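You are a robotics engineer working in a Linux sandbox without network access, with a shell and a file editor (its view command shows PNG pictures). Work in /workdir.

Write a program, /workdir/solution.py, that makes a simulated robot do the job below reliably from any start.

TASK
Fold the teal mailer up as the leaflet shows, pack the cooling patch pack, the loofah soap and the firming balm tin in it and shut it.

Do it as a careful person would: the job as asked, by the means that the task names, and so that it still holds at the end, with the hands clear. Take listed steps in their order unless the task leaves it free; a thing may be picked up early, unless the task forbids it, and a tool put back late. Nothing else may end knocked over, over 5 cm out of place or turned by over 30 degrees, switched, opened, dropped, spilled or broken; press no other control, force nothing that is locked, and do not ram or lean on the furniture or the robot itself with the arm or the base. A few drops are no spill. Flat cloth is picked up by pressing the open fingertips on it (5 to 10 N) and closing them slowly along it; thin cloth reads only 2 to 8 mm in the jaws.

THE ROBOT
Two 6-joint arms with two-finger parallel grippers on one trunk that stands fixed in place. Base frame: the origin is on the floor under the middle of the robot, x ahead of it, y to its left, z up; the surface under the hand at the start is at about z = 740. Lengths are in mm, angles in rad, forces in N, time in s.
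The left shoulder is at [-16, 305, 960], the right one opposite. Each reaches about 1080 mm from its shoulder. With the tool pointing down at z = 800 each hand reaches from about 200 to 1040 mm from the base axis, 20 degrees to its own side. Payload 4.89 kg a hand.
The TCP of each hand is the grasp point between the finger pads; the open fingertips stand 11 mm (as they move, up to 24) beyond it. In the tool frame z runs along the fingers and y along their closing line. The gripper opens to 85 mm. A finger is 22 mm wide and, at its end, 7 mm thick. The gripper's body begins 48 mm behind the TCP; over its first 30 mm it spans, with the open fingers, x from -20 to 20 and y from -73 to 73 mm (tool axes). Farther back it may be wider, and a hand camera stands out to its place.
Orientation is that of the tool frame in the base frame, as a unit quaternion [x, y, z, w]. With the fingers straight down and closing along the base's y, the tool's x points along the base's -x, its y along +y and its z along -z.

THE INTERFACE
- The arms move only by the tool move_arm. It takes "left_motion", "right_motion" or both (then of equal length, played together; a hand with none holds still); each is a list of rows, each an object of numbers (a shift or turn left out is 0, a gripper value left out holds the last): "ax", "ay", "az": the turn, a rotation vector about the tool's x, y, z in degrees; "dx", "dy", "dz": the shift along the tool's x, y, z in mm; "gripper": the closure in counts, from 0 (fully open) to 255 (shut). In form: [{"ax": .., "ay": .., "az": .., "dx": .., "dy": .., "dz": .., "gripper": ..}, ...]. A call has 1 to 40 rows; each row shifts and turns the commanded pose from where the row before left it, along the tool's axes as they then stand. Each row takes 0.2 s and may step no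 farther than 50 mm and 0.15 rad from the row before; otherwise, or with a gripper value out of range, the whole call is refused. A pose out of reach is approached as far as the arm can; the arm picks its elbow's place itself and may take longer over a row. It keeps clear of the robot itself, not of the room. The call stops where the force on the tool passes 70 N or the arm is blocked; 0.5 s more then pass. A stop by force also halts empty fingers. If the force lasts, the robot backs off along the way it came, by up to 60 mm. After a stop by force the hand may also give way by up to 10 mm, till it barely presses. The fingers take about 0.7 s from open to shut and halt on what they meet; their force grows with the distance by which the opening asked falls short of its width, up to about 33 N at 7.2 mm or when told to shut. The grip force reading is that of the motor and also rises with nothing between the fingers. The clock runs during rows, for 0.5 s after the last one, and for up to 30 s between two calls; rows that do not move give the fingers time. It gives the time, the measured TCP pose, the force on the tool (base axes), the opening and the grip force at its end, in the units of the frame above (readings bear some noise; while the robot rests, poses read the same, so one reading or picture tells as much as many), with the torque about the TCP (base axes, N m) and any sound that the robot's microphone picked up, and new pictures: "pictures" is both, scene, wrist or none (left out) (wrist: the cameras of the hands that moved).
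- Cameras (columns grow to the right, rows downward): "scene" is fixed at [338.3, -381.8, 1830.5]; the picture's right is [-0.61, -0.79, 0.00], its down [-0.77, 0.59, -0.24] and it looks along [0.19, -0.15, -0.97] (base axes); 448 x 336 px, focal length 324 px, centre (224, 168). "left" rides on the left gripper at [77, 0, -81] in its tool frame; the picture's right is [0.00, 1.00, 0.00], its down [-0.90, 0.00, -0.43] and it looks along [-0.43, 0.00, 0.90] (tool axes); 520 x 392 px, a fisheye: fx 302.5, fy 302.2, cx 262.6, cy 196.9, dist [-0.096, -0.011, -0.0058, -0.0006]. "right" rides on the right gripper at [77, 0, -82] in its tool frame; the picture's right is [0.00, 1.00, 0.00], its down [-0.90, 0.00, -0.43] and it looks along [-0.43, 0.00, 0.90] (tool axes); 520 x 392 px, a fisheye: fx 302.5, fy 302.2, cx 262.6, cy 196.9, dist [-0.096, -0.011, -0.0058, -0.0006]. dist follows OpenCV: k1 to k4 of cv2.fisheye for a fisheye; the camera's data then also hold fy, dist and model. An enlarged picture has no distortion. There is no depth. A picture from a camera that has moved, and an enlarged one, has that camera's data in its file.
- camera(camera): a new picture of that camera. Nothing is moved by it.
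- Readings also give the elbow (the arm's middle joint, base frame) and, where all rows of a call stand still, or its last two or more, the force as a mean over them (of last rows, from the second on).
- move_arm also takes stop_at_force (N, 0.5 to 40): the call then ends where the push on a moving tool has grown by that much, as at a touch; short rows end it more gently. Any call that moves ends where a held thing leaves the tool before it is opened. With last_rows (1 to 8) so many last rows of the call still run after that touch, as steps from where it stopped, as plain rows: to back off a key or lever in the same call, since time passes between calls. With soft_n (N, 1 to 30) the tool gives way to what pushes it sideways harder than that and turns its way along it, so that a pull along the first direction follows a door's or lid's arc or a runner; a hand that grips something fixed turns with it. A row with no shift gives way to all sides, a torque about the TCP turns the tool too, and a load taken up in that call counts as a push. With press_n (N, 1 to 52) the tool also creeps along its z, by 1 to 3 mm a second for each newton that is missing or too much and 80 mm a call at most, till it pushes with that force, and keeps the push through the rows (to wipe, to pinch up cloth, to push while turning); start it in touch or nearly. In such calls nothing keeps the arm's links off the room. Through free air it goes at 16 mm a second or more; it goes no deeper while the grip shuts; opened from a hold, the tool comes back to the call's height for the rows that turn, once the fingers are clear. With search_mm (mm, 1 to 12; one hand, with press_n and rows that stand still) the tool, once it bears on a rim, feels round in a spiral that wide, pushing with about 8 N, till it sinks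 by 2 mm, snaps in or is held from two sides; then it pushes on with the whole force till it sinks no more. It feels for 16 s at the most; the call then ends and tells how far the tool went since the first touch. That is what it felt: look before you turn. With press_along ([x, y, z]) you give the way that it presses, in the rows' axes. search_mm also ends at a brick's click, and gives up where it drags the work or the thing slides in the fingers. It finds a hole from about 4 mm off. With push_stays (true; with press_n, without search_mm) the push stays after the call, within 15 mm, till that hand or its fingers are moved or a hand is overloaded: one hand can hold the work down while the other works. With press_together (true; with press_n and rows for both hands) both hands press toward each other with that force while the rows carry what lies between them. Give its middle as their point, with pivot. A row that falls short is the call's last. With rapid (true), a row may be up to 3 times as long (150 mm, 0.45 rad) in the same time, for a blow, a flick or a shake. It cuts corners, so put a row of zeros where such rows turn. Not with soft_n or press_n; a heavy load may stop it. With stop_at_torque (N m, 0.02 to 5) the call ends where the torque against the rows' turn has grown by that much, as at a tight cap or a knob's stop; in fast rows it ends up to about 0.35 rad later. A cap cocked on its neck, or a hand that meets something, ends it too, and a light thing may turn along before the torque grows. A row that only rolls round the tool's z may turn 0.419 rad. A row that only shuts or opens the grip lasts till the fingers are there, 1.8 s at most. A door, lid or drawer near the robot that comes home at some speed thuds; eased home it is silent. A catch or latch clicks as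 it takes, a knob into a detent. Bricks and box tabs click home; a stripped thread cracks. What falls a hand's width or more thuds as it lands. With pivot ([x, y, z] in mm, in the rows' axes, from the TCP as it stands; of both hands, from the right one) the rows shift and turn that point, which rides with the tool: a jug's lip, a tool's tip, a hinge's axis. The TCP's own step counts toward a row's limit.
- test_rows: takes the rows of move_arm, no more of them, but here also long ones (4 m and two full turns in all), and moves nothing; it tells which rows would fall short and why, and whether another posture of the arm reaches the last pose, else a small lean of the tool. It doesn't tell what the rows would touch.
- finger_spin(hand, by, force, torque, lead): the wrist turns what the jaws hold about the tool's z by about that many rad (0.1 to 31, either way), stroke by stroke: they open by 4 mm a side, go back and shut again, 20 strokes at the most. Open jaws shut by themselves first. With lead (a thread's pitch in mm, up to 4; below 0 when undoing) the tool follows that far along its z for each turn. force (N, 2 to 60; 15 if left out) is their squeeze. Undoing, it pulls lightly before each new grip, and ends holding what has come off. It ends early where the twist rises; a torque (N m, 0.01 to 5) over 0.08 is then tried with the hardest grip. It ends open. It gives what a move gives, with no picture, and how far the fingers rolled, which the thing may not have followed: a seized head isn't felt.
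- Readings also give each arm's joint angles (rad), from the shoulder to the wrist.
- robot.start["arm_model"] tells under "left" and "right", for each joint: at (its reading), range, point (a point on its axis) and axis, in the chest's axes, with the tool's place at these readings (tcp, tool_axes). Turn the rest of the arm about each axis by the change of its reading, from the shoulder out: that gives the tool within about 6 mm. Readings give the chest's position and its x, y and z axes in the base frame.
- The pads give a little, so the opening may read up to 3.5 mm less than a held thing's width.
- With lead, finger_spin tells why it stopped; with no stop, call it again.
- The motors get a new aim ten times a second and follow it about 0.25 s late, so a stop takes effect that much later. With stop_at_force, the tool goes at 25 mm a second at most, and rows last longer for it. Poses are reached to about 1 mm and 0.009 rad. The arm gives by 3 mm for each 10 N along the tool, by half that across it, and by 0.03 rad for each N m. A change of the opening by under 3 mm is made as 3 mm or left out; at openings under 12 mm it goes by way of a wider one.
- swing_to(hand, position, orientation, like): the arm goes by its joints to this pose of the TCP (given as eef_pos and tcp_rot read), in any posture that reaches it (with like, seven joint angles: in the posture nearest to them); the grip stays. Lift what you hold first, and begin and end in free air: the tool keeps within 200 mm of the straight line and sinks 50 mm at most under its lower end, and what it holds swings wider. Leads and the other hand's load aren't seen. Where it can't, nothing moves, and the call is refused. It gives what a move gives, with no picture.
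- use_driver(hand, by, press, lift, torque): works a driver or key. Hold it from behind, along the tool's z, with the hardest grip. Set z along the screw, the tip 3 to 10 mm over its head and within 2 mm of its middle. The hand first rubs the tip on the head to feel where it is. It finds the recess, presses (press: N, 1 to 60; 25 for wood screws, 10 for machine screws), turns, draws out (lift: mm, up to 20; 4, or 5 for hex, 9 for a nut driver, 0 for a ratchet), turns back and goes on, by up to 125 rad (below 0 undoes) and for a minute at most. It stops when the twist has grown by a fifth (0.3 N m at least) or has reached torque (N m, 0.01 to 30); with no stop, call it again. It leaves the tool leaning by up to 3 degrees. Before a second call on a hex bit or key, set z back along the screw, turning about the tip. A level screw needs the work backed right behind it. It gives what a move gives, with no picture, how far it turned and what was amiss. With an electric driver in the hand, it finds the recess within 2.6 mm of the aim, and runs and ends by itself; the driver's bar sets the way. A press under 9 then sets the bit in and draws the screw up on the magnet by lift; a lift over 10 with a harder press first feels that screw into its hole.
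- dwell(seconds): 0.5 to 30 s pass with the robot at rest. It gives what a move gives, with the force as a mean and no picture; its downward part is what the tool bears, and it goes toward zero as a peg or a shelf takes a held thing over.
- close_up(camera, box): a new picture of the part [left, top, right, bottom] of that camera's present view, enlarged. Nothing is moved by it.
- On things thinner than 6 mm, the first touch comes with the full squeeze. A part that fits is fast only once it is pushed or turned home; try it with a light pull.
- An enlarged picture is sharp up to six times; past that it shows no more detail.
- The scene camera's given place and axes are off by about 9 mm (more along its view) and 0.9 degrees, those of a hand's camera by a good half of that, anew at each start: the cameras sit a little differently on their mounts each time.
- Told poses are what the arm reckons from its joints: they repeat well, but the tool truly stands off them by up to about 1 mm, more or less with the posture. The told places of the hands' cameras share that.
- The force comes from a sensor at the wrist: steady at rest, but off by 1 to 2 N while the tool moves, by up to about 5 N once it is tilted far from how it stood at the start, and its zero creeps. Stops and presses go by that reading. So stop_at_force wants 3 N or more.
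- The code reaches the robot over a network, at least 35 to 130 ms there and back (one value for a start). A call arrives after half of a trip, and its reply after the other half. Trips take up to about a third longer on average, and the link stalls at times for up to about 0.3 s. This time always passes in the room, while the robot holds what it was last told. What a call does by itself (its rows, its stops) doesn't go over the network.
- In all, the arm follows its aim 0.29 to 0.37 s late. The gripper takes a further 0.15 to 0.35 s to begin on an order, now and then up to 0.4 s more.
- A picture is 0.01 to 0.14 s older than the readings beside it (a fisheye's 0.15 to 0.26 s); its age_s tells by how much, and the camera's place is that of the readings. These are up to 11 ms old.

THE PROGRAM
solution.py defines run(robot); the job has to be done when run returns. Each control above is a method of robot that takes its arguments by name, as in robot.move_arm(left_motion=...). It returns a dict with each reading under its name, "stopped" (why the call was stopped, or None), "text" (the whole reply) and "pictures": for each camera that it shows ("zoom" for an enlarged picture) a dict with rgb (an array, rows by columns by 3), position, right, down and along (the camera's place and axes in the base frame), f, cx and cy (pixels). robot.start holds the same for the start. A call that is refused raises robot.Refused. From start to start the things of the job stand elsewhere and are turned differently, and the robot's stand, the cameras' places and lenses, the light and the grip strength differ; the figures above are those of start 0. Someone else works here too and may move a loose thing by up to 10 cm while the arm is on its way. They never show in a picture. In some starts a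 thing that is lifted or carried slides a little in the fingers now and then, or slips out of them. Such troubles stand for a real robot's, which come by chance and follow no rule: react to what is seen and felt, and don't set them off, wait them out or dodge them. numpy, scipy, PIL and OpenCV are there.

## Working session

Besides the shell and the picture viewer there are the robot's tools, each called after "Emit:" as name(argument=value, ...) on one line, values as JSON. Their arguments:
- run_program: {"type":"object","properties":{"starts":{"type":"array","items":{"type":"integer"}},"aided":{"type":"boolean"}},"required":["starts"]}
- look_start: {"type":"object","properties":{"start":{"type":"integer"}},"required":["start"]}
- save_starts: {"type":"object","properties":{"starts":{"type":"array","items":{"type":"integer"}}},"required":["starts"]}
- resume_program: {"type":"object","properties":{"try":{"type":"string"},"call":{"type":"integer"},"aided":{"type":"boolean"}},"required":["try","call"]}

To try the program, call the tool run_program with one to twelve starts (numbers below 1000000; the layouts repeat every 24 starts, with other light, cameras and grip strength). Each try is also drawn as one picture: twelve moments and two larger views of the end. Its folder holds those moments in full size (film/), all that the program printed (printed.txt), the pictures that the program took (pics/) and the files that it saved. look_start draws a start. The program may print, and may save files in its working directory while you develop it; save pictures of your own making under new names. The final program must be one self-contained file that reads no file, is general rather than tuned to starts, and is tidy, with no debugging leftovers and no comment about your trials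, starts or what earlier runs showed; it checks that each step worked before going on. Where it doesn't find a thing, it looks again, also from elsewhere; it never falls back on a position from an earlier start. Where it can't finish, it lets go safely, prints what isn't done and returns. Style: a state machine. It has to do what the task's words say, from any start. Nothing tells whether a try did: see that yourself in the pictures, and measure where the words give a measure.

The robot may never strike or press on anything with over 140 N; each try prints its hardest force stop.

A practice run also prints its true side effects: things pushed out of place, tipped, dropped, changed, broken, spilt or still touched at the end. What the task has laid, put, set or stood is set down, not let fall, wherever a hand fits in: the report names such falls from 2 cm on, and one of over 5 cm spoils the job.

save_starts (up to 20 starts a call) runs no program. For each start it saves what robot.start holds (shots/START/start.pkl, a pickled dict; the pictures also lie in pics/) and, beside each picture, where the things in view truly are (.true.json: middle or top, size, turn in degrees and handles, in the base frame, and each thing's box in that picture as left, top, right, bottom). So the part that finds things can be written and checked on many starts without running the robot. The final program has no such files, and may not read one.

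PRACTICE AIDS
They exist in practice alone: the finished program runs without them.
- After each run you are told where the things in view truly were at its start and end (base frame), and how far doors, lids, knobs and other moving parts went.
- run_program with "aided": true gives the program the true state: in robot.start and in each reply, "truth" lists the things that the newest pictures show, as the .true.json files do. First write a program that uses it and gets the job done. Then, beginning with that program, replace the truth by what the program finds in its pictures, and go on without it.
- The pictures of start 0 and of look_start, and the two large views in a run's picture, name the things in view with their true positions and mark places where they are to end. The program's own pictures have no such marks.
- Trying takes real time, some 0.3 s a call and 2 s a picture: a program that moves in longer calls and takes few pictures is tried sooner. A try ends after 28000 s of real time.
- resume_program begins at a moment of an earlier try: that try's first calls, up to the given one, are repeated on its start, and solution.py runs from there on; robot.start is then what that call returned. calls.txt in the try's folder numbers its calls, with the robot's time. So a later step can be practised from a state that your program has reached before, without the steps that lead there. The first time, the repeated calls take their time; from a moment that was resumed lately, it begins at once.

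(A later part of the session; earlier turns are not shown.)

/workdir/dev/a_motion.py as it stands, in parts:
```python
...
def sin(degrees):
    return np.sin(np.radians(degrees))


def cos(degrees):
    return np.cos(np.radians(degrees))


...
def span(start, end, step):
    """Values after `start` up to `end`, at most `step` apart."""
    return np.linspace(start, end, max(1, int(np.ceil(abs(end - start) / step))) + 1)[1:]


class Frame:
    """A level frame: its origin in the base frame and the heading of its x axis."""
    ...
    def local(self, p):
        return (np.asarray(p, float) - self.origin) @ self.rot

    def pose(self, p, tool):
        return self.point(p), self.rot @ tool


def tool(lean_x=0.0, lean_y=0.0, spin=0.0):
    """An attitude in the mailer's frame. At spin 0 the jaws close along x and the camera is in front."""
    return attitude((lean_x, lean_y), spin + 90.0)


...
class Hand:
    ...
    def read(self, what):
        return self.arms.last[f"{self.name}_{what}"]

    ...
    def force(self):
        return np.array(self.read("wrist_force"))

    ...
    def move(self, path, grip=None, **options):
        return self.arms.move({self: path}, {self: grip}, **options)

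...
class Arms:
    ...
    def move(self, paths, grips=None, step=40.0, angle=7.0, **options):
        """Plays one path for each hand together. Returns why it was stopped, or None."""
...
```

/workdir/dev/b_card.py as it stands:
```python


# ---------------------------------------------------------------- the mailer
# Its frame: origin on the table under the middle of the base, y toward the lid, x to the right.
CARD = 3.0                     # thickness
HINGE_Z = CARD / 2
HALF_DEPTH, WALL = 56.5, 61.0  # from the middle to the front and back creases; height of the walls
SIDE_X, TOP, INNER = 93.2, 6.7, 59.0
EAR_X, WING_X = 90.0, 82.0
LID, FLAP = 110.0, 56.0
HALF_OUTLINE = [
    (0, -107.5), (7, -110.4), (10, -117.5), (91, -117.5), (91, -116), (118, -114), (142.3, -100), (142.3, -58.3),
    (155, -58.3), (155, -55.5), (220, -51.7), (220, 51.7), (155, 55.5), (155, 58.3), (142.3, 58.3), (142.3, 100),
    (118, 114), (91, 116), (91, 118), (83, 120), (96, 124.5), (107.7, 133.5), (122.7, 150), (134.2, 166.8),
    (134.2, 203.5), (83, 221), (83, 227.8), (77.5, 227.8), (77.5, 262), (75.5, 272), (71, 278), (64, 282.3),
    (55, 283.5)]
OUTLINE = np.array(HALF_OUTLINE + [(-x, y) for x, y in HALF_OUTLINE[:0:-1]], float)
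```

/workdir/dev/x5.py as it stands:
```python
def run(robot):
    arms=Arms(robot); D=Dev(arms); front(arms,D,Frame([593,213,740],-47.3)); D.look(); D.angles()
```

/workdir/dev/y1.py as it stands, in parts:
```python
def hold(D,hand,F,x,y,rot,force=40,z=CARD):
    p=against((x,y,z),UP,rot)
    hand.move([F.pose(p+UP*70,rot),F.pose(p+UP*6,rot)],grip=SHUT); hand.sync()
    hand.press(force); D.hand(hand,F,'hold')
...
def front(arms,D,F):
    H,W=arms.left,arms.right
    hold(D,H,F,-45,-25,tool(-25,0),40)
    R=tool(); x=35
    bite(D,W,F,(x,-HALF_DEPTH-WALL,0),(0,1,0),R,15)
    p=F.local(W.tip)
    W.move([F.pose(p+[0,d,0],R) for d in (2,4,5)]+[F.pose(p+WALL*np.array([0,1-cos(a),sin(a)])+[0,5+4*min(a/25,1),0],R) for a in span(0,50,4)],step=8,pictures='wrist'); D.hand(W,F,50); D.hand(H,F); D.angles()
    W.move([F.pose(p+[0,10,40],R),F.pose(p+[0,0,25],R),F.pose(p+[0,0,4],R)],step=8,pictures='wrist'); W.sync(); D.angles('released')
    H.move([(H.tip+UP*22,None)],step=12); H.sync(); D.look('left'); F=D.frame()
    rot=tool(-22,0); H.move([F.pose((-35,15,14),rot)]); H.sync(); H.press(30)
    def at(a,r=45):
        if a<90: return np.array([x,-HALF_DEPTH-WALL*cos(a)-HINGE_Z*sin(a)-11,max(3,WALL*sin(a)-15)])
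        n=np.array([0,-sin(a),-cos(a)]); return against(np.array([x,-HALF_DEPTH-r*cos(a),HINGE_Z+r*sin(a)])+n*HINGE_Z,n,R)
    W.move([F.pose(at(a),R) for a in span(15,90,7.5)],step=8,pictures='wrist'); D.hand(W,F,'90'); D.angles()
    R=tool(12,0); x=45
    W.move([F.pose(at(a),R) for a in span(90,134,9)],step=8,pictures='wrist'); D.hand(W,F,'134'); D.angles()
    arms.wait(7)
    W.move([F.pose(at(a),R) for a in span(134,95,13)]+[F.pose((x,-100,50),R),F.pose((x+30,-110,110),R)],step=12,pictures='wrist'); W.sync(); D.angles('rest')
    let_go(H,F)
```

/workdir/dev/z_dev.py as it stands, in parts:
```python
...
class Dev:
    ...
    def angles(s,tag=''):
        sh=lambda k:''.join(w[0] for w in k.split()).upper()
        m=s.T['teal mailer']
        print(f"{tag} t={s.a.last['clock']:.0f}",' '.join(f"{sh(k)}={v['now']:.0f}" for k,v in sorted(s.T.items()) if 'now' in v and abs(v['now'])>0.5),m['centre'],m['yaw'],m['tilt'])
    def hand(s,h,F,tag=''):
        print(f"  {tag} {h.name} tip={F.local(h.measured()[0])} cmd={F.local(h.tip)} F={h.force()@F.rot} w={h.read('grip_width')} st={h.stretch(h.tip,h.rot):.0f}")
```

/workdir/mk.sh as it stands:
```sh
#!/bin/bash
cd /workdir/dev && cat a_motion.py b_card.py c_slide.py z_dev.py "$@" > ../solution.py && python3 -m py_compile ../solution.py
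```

```bash
cd /workdir/dev && cat > x6.py <<'E'
def run(robot):
    arms=Arms(robot); D=Dev(arms); F=Frame([593,213,740],-47.3); H,W=arms.both
    R=tool(); p=F.local(W.tip)
    W.move([F.pose(p+[0,d,0],R) for d in (2,4,5)],pictures='wrist'); D.hand(W,F,0); 
    for a in (1,2,3,4,6,8,11,14,18,22,27,33):
        W.move([F.pose(p+WALL*np.array([0,1-cos(a),sin(a)])+[0,5+4*min(a/25,1),0],R)],pictures='wrist'); D.hand(W,F,a); print('      ',H.force()@F.rot,D.T['front wall']['now'],D.T['teal mailer']['tilt'])
        if a>8 and abs(W.force()@F.rot[:,1])<1.5: break
E
cd .. && ./mk.sh y1.py x6.py; sed -n 59,68p runs/023_start9/calls.txt
```

```text
59 123.5 s move_arm
60 125.2 s move_arm
61 126.7 s move_arm
62 128.4 s move_arm
63 129.3 s move_arm
64 131.6 s move_arm
65 135.6 s move_arm
66 138.1 s move_arm
67 139.2 s move_arm
68 139.3 s camera
```

Emit:
resume_program(try="runs/023_start9", call=64, aided=true)

```text
start 9: the program ran to its end; ended at 139 s after 8 calls; force stops 0; side effects: kit box is still touched; picture: runs/024_start9/film.png
truly, at the start (base frame, mm): teal mailer middle [734.0, 91.0, 741.0], turned -19.0 degrees; cooling patch pack middle [563.0, 356.0, 749.0], turned 53.0 degrees; teal mailer inside top [735.0, 94.0, 743.0], turned -19.0 degrees; loofah soap middle [419.0, 309.0, 750.0], turned -97.0 degrees; firming balm tin middle [1046.0, -174.0, 749.0], turned 58.0 degrees; wiring chart middle [768.0, 598.0, 873.0], turned 135.0 degrees; teal mailer front wall middle [705.0, 9.0, 741.0], turned to 0.0 degrees (shut 90.0, open 0.0); teal mailer left front ear middle [597.0, 48.0, 741.0], turned to -0.0 degrees (shut 90.0, open 0.0); teal mailer left lid wing middle [693.0, 289.0, 741.0], turned to 0.0 degrees (shut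 90.0, open 0.0); teal mailer right front ear middle [814.0, -28.0, 741.0], turned to -0.0 degrees (shut 90.0, open 0.0); teal mailer tuck flap middle [818.0, 331.0, 741.0], turned to -0.0 degrees (shut 90.0, open 0.0); teal mailer left outer wall middle [617.0, 132.0, 741.0], turned to -0.0 degrees (shut 90.0, open 0.0); teal mailer left wall top middle [585.0, 143.0, 741.0], turned to 0.0 degrees (shut 90.0, open 0.0); teal mailer left back ear middle [654.0, 210.0, 741.0], turned to 0.0 degrees (shut 90.0, open 0.0); teal mailer lid middle [791.0, 253.0, 741.0], turned to -0.0 degrees (shut 90.0, open 0.0); teal mailer right outer wall middle [851.0, 50.0, 741.0], turned to -0.0 degrees (shut 90.0, open 0.0)
truly, at the end (base frame, mm): teal mailer middle [595.0, 216.0, 741.0], turned -45.0 degrees; cooling patch pack middle [440.0, 559.0, 749.0], turned 53.0 degrees; teal mailer inside top [597.0, 219.0, 743.0], turned -45.0 degrees; loofah soap middle [340.0, 479.0, 750.0], turned -97.0 degrees; firming balm tin middle [1046.0, -174.0, 749.0], turned 58.0 degrees; teal mailer front wall middle [533.0, 155.0, 742.0], turned to 0.2 degrees (shut 90.0, open 0.0); teal mailer left outer wall middle [508.0, 304.0, 742.0], turned to 0.0 degrees (shut 90.0, open 0.0); teal mailer left front ear middle [453.0, 238.0, 742.0], turned to 0.0 degrees (shut 90.0, open 0.0); teal mailer right front ear middle [614.0, 74.0, 742.0], turned to 0.0 degrees (shut 90.0, open 0.0); teal mailer left wall top middle [484.0, 328.0, 742.0], turned to 0.0 degrees (shut 90.0, open 0.0); teal mailer back wall middle [657.0, 277.0, 742.0], turned to -0.0 degrees (shut 90.0, open 0.0); teal mailer left back ear middle [575.0, 358.0, 742.0], turned to 0.0 degrees (shut 90.0, open 0.0); teal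 mailer left inner wall middle [460.0, 352.0, 742.0], turned to -0.0 degrees (shut 90.0, open 0.0); teal mailer right outer wall middle [682.0, 128.0, 742.0], turned to 0.1 degrees (shut 90.0, open 0.0); teal mailer right wall top middle [705.0, 104.0, 742.0], turned to 0.0 degrees (shut 90.0, open 0.0); teal mailer right back ear middle [736.0, 194.0, 742.0], turned to 0.1 degrees (shut 90.0, open 0.0)
truly, parts that move: teal mailer front wall turns from 90 (shut) to 0 (open) degrees: 0 at the start, 0 to 5.9 on the way, 0.2 at the end; teal mailer left front ear turns from 90 (shut) to 0 (open) degrees: -0 at the start, -0 to -0 on the way, 0 at the end; teal mailer left lid wing turns from 90 (shut) to 0 (open) degrees: 0 at the start, 0 to 0 on the way, 0 at the end; teal mailer right front ear turns from 90 (shut) to 0 (open) degrees: -0 at the start, -0 to -0 on the way, 0 at the end; teal mailer tuck flap turns from 90 (shut) to 0 (open) degrees: -0 at the start, -0 to -0 on the way, -0 at the end; teal mailer left outer wall turns from 90 (shut) to 0 (open) degrees: -0 at the start, -0 to -0 on the way, 0 at the end; teal mailer left wall top turns from 90 (shut) to 0 (open) degrees: 0 at the start, 0 to 0 on the way, 0 at the end; teal mailer left back ear turns from 90 (shut) to 0 (open) degrees: 0 at the start, 0 to 0 on the way, 0 at the end
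  0 right tip=[  35.2 -125.3    0.6] cmd=[  34.7 -122.3    0. ] F=[ 1.  -6.4  0.8] w=0.0 st=591
  1 right tip=[  35.  -125.2    0.5] cmd=[  34.7 -122.1    1.1] F=[ 1.1 -7.2 -0.1] w=0.0 st=591
       [-4.2 -2.1 38.5] 0.3 0
  2 right tip=[  35.  -124.8    2.1] cmd=[  34.7 -122.     2.1] F=[ 1.2 -7.2 -0.2] w=0.0 st=592
       [-4.7 -1.5 38.6] 1.0 0
  3 right tip=[  35.  -124.8    2.4] cmd=[  34.7 -121.7    3.2] F=[ 1.2 -7.7 -0.6] w=0.0 st=592
       [-4.7 -1.7 38.8] 1.2 0
  4 right tip=[  35.1 -124.7    3.5] cmd=[  34.7 -121.5    4.3] F=[ 1.  -7.6 -1.1] w=0.0 st=592
       [-4.3 -1.6 38.4] 2.5 0
  6 right tip=[  35.4 -124.4    5.3] cmd=[  34.7 -121.     6.4] F=[ 0.8 -9.3 -1.2] w=0.0 st=593
       [-4.5 -1.6 38.1] 4.2 0
  8 right tip=[  35.3 -124.     7.1] cmd=[  34.7 -120.4    8.5] F=[ 0.5 -9.  -1.5] w=0.0 st=594
       [-4.3 -1.  38.3] 5.9 0
  11 right tip=[  35.3 -120.    12.1] cmd=[  34.7 -119.4   11.6] F=[ 0.  -0.6 -0.3] w=0.0 st=595
       [-5.1 -0.7 38.7] 0.2 0
```

```bash
cd /workdir
cd dev && python3 - <<'E'
s=open('y1.py').read()
s=s.replace("hold(D,H,F,-45,-25,tool(-25,0),40)","hold(D,H,F,22,-22,tool(-33,4),50)").replace("R=tool(); x=35","R=tool(); x=25")
s=s.replace("""    W.move([F.pose(p+[0,d,0],R) for d in (2,4,5)]+[F.pose(p+WALL*np.array([0,1-cos(a),sin(a)])+[0,5+4*min(a/25,1),0],R) for a in span(0,50,4)],step=8,pictures='wrist'); D.hand(W,F,50); D.hand(H,F); D.angles()
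""","""    W.move([F.pose(p+[0,d,0.3],R) for d in (4,8,12)]); D.hand(W,F,0); D.hand(H,F)
    for a0,a1 in ((0,10),(10,20),(20,30),(30,50)):
        W.move([F.pose(p+WALL*np.array([0,1-cos(a),sin(a)])+[0,12+6*min(a/20,1)-8*max(0,(a-25)/25),0],R) for a in span(a0,a1,4)],step=8,pictures='wrist'); D.hand(W,F,a1); D.hand(H,F); D.angles()
""")
open('y1.py','w').write(s)
E
cd .. && ./mk.sh y1.py x5.py
```

```text
(no output)
```

Emit:
resume_program(try="runs/021_start9", call=58, aided=true)

```text
start 9: the program ran to its end; ended at 164 s after 23 calls; force stops 0; side effects: none; picture: runs/025_start9/film.png
truly, at the start (base frame, mm): teal mailer middle [734.0, 91.0, 741.0], turned -19.0 degrees; cooling patch pack middle [563.0, 356.0, 749.0], turned 53.0 degrees; teal mailer inside top [735.0, 94.0, 743.0], turned -19.0 degrees; loofah soap middle [419.0, 309.0, 750.0], turned -97.0 degrees; firming balm tin middle [1046.0, -174.0, 749.0], turned 58.0 degrees; wiring chart middle [768.0, 598.0, 873.0], turned 135.0 degrees; teal mailer front wall middle [705.0, 9.0, 741.0], turned to 0.0 degrees (shut 90.0, open 0.0); teal mailer left front ear middle [597.0, 48.0, 741.0], turned to -0.0 degrees (shut 90.0, open 0.0); teal mailer left lid wing middle [693.0, 289.0, 741.0], turned to 0.0 degrees (shut 90.0, open 0.0); teal mailer right front ear middle [814.0, -28.0, 741.0], turned to -0.0 degrees (shut 90.0, open 0.0); teal mailer tuck flap middle [818.0, 331.0, 741.0], turned to -0.0 degrees (shut 90.0, open 0.0); teal mailer left outer wall middle [617.0, 132.0, 741.0], turned to -0.0 degrees (shut 90.0, open 0.0); teal mailer left wall top middle [585.0, 143.0, 741.0], turned to 0.0 degrees (shut 90.0, open 0.0); teal mailer left back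 ear middle [654.0, 210.0, 741.0], turned to 0.0 degrees (shut 90.0, open 0.0); teal mailer lid middle [791.0, 253.0, 741.0], turned to -0.0 degrees (shut 90.0, open 0.0); teal mailer right outer wall middle [851.0, 50.0, 741.0], turned to -0.0 degrees (shut 90.0, open 0.0)
truly, at the end (base frame, mm): teal mailer middle [596.0, 217.0, 741.0], turned -47.0 degrees; cooling patch pack middle [440.0, 559.0, 749.0], turned 53.0 degrees; teal mailer inside top [599.0, 220.0, 743.0], turned -47.0 degrees; loofah soap middle [340.0, 479.0, 750.0], turned -97.0 degrees; firming balm tin middle [1046.0, -174.0, 749.0], turned 58.0 degrees; teal mailer left outer wall middle [511.0, 307.0, 742.0], turned to 0.2 degrees (shut 90.0, open 0.0); teal mailer right front ear middle [613.0, 75.0, 742.0], turned to 0.0 degrees (shut 90.0, open 0.0); teal mailer back wall middle [660.0, 277.0, 742.0], turned to 0.0 degrees (shut 90.0, open 0.0); teal mailer left back ear middle [580.0, 359.0, 742.0], turned to 0.1 degrees (shut 90.0, open 0.0); teal mailer front wall middle [533.0, 157.0, 742.0], turned to 1.0 degrees (shut 90.0, open 0.0); teal mailer left wall top middle [488.0, 332.0, 742.0], turned to -0.0 degrees (shut 90.0, open 0.0); teal mailer left front ear middle [455.0, 242.0, 742.0], turned to 0.1 degrees (shut 90.0, open 0.0); teal mailer right outer wall middle [682.0, 127.0, 742.0], turned to 0.1 degrees (shut 90.0, open 0.0); teal mailer left inner wall middle [465.0, 356.0, 742.0], turned to -0.0 degrees (shut 90.0, open 0.0); teal mailer right wall top middle [705.0, 102.0, 742.0], turned to 0.0 degrees (shut 90.0, open 0.0); teal mailer lid middle [722.0, 336.0, 741.0], turned to -0.0 degrees (shut 90.0, open 0.0)
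truly, parts that move: teal mailer front wall turns from 90 (shut) to 0 (open) degrees: 0 at the start, 0 to 1.1 on the way, 1 at the end; teal mailer left front ear turns from 90 (shut) to 0 (open) degrees: -0 at the start, -0 to 0.1 on the way, 0.1 at the end; teal mailer left lid wing turns from 90 (shut) to 0 (open) degrees: 0 at the start, 0 to 0.1 on the way, 0.1 at the end; teal mailer right front ear turns from 90 (shut) to 0 (open) degrees: -0 at the start, -0 to -0 on the way, 0 at the end; teal mailer tuck flap turns from 90 (shut) to 0 (open) degrees: -0 at the start, -0 to -0 on the way, -0 at the end; teal mailer left outer wall turns from 90 (shut) to 0 (open) degrees: -0 at the start, -0 to 0.3 on the way, 0.2 at the end; teal mailer left wall top turns from 90 (shut) to 0 (open) degrees: 0 at the start, 0 to 0 on the way, -0 at the end; teal mailer left back ear turns from 90 (shut) to 0 (open) degrees: 0 at the start, 0 to 0.1 on the way, 0.1 at the end
  hold left tip=[ 22.  -22.1   4.1] cmd=[ 22.9 -22.1  -9.6] F=[-4.1 -7.4 45.8] w=0.0 st=352
   STOP stopped in row 5 (right hand): the force on the tool changed by as much as was asked; the commanded pose now lies on the row's line, as far along as the tool got
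  table right tip=[  25.  -136.9   -0.1] cmd=[  25.  -136.9   -0.1] F=[-0.5 -0.4  1.7] w=0.0 st=577
  up right tip=[  25.  -136.8    0.4] cmd=[  25.  -136.9    0.6] F=[-0.1 -0.1  0.2] w=0.0 st=577
   STOP stopped in row 9 (right hand): the force on the tool changed by as much as was asked; the commanded pose now lies on the row's line, as far along as the tool got
  edge right tip=[  24.7 -127.7    0.4] cmd=[  24.7 -127.7    0.4] F=[-0.1 -1.9 -0.4] w=0.0 st=587
  0 right tip=[  24.6 -122.7    0. ] cmd=[  24.7 -115.7    0.7] F=[  0.4 -21.7   3.6] w=0.0 st=599
   left tip=[ 20.7 -18.8   4.1] cmd=[ 22.9 -22.1  -9.6] F=[-6.9  1.7 48.4] w=0.0 st=352
  10 right tip=[  24.9 -111.3   10.9] cmd=[  24.7 -111.8   11. ] F=[ 0.  -0.7 -0.3] w=0.0 st=604
   left tip=[ 20.9 -17.5   4.1] cmd=[ 22.9 -22.1  -9.6] F=[-6.9  4.2 48.9] w=0.0 st=352
 t=134 FW=1 [599.0, 218.0, 741.0] -47.0 0
  20 right tip=[  25.8 -107.6   17.5] cmd=[  24.7 -106.1   21.3] F=[ 1.4 -5.3 -6.7] w=0.0 st=611
   left tip=[ 20.9 -17.7   4.2] cmd=[ 22.9 -22.1  -9.6] F=[-6.5  8.3 49.8] w=0.0 st=352
 t=136 FW=1 [599.0, 218.0, 741.0] -47.0 0
  30 right tip=[  24.8 -102.1   31. ] cmd=[  24.7 -103.2   30.9] F=[ 0.4 -0.3 -0.3] w=0.0 st=615
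   left tip=[ 20.9 -17.6   4.2] cmd=[ 22.9 -22.1  -9.6] F=[-5.9  4.5 48.2] w=0.0 st=352
 t=137 FW=1 [599.0, 218.0, 741.0] -47.0 0
  50 right tip=[ 24.9 -95.4  47.2] cmd=[ 24.7 -95.9  47.1] F=[-0.1 -0.4 -0.3] w=0.0 st=624
   left tip=[ 20.9 -17.6   4.1] cmd=[ 22.9 -22.1  -9.6] F=[-6.6  4.3 48.3] w=0.0 st=352
 t=139 FW=1 [599.0, 218.0, 741.0] -47.0 0
released t=141 FW=1 [599.0, 218.0, 741.0] -47.0 0
  90 right tip=[ 25.4 -68.7  46.5] cmd=[ 25.  -69.   46.5] F=[-0.1 -0.3  0.2] w=0.0 st=655
 t=148 FW=1 [596.0, 217.0, 741.0] -47.0 0
  134 right tip=[ 45.5 -33.   40.7] cmd=[ 45.  -32.8  41.2] F=[0.1 0.1 0.1] w=0.0 st=687
 t=151 FW=1 [596.0, 217.0, 741.0] -47.0 0
rest t=161 FW=1 [596.0, 217.0, 741.0] -47.0 0
 t=164 FW=1 [596.0, 217.0, 741.0] -47.0 0
```

```bash
cd /workdir && ls . dev runs | head -100 && cat mk.sh && cat dev/a_motion.py dev/b_card.py
```

```text
.:
__pycache__
dev
mk.sh
mont.py
ortho.py
pics
runs
shots
solution.py
start0
tools_truth.py

dev:
a_motion.py
b_card.py
c_slide.py
old
x1.py
x2.py
x3.py
x4.py
x5.py
x6.py
y1.py
z_dev.py

runs:
003_start3
004_start21
005_start8
006_start8
007_start8
008_start8
009_start8
010_start8
011_start8
012_start8
013_start8
014_start8
015_start9
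016_start9
017_start9
018_start9
019_start9
020_start9
021_start9
022_start9
023_start9
024_start9
025_start9
#!/bin/bash
cd /workdir/dev && cat a_motion.py b_card.py c_slide.py z_dev.py "$@" > ../solution.py && python3 -m py_compile ../solution.py
import cv2
import numpy as np
from scipy.spatial.transform import Rotation

# ---------------------------------------------------------------- geometry
UP = np.array([0.0, 0.0, 1.0])
TOOL_DOWN = np.diag([-1.0, 1.0, -1.0])
TIP = 24.0                     # shut fingertips beyond the TCP
TIP_HALF = (11.0, 7.5)         # half sizes of the shut fingertips along the tool's x and y
SHUT, OPEN = 255, 0


def sin(degrees):
    return np.sin(np.radians(degrees))


def cos(degrees):
    return np.cos(np.radians(degrees))


def wrap(degrees, period=360.0):
    return (degrees + period / 2) % period - period / 2


def turn(axis, degrees):
    return Rotation.from_rotvec(np.radians(degrees) * np.asarray(axis, float)).as_matrix()


def attitude(lean=(0.0, 0.0), spin=0.0):
    """Tool pointing down, spun about the vertical, its back end then leaned along `lean` (degrees)."""
    return turn((-lean[1], lean[0], 0.0), 1.0) @ turn(UP, spin) @ TOOL_DOWN


def lean_and_spin(rot):
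    """The inverse of attitude, as one vector."""
    back = -rot[:, 2]
    flat = np.hypot(back[0], back[1])
    lean = back[:2] * np.degrees(np.arctan2(flat, back[2])) / max(flat, 1e-9)
    rest = turn((-lean[1], lean[0], 0.0), -1.0) @ rot @ TOOL_DOWN
    return np.array([lean[0], lean[1], np.degrees(np.arctan2(rest[1, 0], rest[0, 0]))])


def span(start, end, step):
    """Values after `start` up to `end`, at most `step` apart."""
    return np.linspace(start, end, max(1, int(np.ceil(abs(end - start) / step))) + 1)[1:]


class Frame:
    """A level frame: its origin in the base frame and the heading of its x axis."""

    def __init__(self, origin, yaw):
        self.origin = np.array(origin, float)
        self.yaw = float(yaw)
        self.rot = turn(UP, yaw)

    def point(self, *p):
        return self.origin + np.asarray(p if len(p) == 3 else p[0], float) @ self.rot.T

    def local(self, p):
        return (np.asarray(p, float) - self.origin) @ self.rot

    def pose(self, p, tool):
        return self.point(p), self.rot @ tool


def tool(lean_x=0.0, lean_y=0.0, spin=0.0):
    """An attitude in the mailer's frame. At spin 0 the jaws close along x and the camera is in front."""
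    return attitude((lean_x, lean_y), spin + 90.0)


def against(point, normal, rot):
    """Where the shut fingertips' middle is when they touch a face at about `point`."""
    normal = np.asarray(normal, float)
    return np.asarray(point, float) + normal * (np.abs(normal @ rot[:, :2]) @ TIP_HALF)


# ---------------------------------------------------------------- arms
class Hand:
    """One arm. It keeps the commanded pose of the shut fingertips, from which all rows are reckoned."""

    def __init__(self, arms, name, side):
        self.arms, self.name, self.side = arms, name, side
        self.axis = np.array([60.0, -420.0 * side, 960.0])
        self.sync()

    def read(self, what):
        return self.arms.last[f"{self.name}_{what}"]

    def measured(self):
        rot = Rotation.from_quat(self.read("tcp_rot")).as_matrix()
        return np.array(self.read("eef_pos")) + TIP * rot[:, 2], rot

    def force(self):
        return np.array(self.read("wrist_force"))

    def sync(self):
        self.tip, self.rot = self.measured()

    def stretch(self, tip, rot):
        """Distance from shoulder to wrist that a pose takes; the straight arm has 817."""
        wrist = tip - (242.0 + TIP) * rot[:, 2] - self.axis
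        out = np.sqrt(max(wrist[0] ** 2 + wrist[1] ** 2 - 133.0 ** 2, 1.0))
        heading = np.arctan2(wrist[1], wrist[0]) - np.arctan2(-133.0, out)
        tilt = np.arctan2(rot[0, 2] * np.cos(heading) + rot[1, 2] * np.sin(heading), -rot[2, 2])
        return np.hypot(out - 100.0 * np.cos(tilt), wrist[2] - 100.0 * np.sin(tilt))

    def poses(self, path, step, angle):
        """The path's waypoints (tip, attitude or None) cut into poses one row apart."""
        tip, rot, out = self.tip, self.rot, []
        for goal, goal_rot in path:
            goal_rot = rot if goal_rot is None else goal_rot
            a, b = lean_and_spin(rot), lean_and_spin(goal_rot)
            count = max(1, int(np.ceil(max(np.linalg.norm(goal - tip) / step, np.linalg.norm(b - a) / angle))))
            for t in np.arange(1, count + 1) / count:
                between = a + t * (b - a)
                out.append((tip + t * (goal - tip), attitude(between[:2], between[2])))
            tip, rot = out[-1]
        return out

    def rows(self, poses, grip):
        rows = []
        for tip, rot in poses:
            shift = (tip - TIP * rot[:, 2] - self.tip + TIP * self.rot[:, 2]) @ self.rot
            twist = Rotation.from_matrix(self.rot.T @ rot).as_rotvec(degrees=True)
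            rows.append(dict(zip(("dx", "dy", "dz", "ax", "ay", "az"), map(float, (*shift, *twist)))))
            self.tip, self.rot = tip, rot
        if grip is not None:
            rows[0]["gripper"] = int(grip)
        return rows

    def move(self, path, grip=None, **options):
        return self.arms.move({self: path}, {self: grip}, **options)

    def shift(self, by, **options):
        return self.move([(self.tip + by, None)], **options)

    def set_grip(self, grip, rows=5):
        return self.move([(self.tip, None)] * rows, grip=grip)

    def touch(self, by, force=4.0, step=2.0):
        """Moves by at most `by`; tells whether the tool met something on the way."""
        stopped = self.shift(by, step=step, stop_at_force=force)
        self.sync()
        return bool(stopped)

    def press(self, force):
        """Creeps down till it pushes with `force`, and keeps the push."""
        self.move([(self.tip, None)] * 5, press_n=force, push_stays=True,
                  press_along=[float(v) for v in -UP @ self.rot])
        tip = self.measured()[0]
        self.tip = np.array([self.tip[0], self.tip[1], tip[2] - 0.3 * self.force()[2]])


class Arms:
    def __init__(self, robot):
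        self.robot = robot
        self.last = dict(robot.start)
        self.left, self.right = Hand(self, "left", -1), Hand(self, "right", 1)
        self.both = (self.left, self.right)

    def on(self, side):
        return self.right if side > 0 else self.left

    def note(self, reply):
        self.last.update(reply)
        return reply

    def move(self, paths, grips=None, step=40.0, angle=7.0, **options):
        """Plays one path for each hand together. Returns why it was stopped, or None."""
        poses = {hand: hand.poses(path, step, angle) for hand, path in paths.items()}
        count = max(map(len, poses.values()))
        for first in range(0, count, 40):
            motions = {}
            for hand, own in poses.items():
                own = (own + own[-1:] * (count - len(own)))[first:first + 40]
                motions[hand.name + "_motion"] = hand.rows(own, (grips or {}).get(hand))
            stopped = self.note(self.robot.move_arm(**motions, **options))["stopped"]
            if stopped:
                for hand in paths:
                    hand.sync()
                return stopped
        return None

    def wait(self, seconds):
        self.note(self.robot.dwell(seconds=seconds))


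# ---------------------------------------------------------------- the mailer
# Its frame: origin on the table under the middle of the base, y toward the lid, x to the right.
CARD = 3.0                     # thickness
HINGE_Z = CARD / 2
HALF_DEPTH, WALL = 56.5, 61.0  # from the middle to the front and back creases; height of the walls
SIDE_X, TOP, INNER = 93.2, 6.7, 59.0
EAR_X, WING_X = 90.0, 82.0
LID, FLAP = 110.0, 56.0
HALF_OUTLINE = [
    (0, -107.5), (7, -110.4), (10, -117.5), (91, -117.5), (91, -116), (118, -114), (142.3, -100), (142.3, -58.3),
    (155, -58.3), (155, -55.5), (220, -51.7), (220, 51.7), (155, 55.5), (155, 58.3), (142.3, 58.3), (142.3, 100),
    (118, 114), (91, 116), (91, 118), (83, 120), (96, 124.5), (107.7, 133.5), (122.7, 150), (134.2, 166.8),
    (134.2, 203.5), (83, 221), (83, 227.8), (77.5, 227.8), (77.5, 262), (75.5, 272), (71, 278), (64, 282.3),
    (55, 283.5)]
OUTLINE = np.array(HALF_OUTLINE + [(-x, y) for x, y in HALF_OUTLINE[:0:-1]], float)
```

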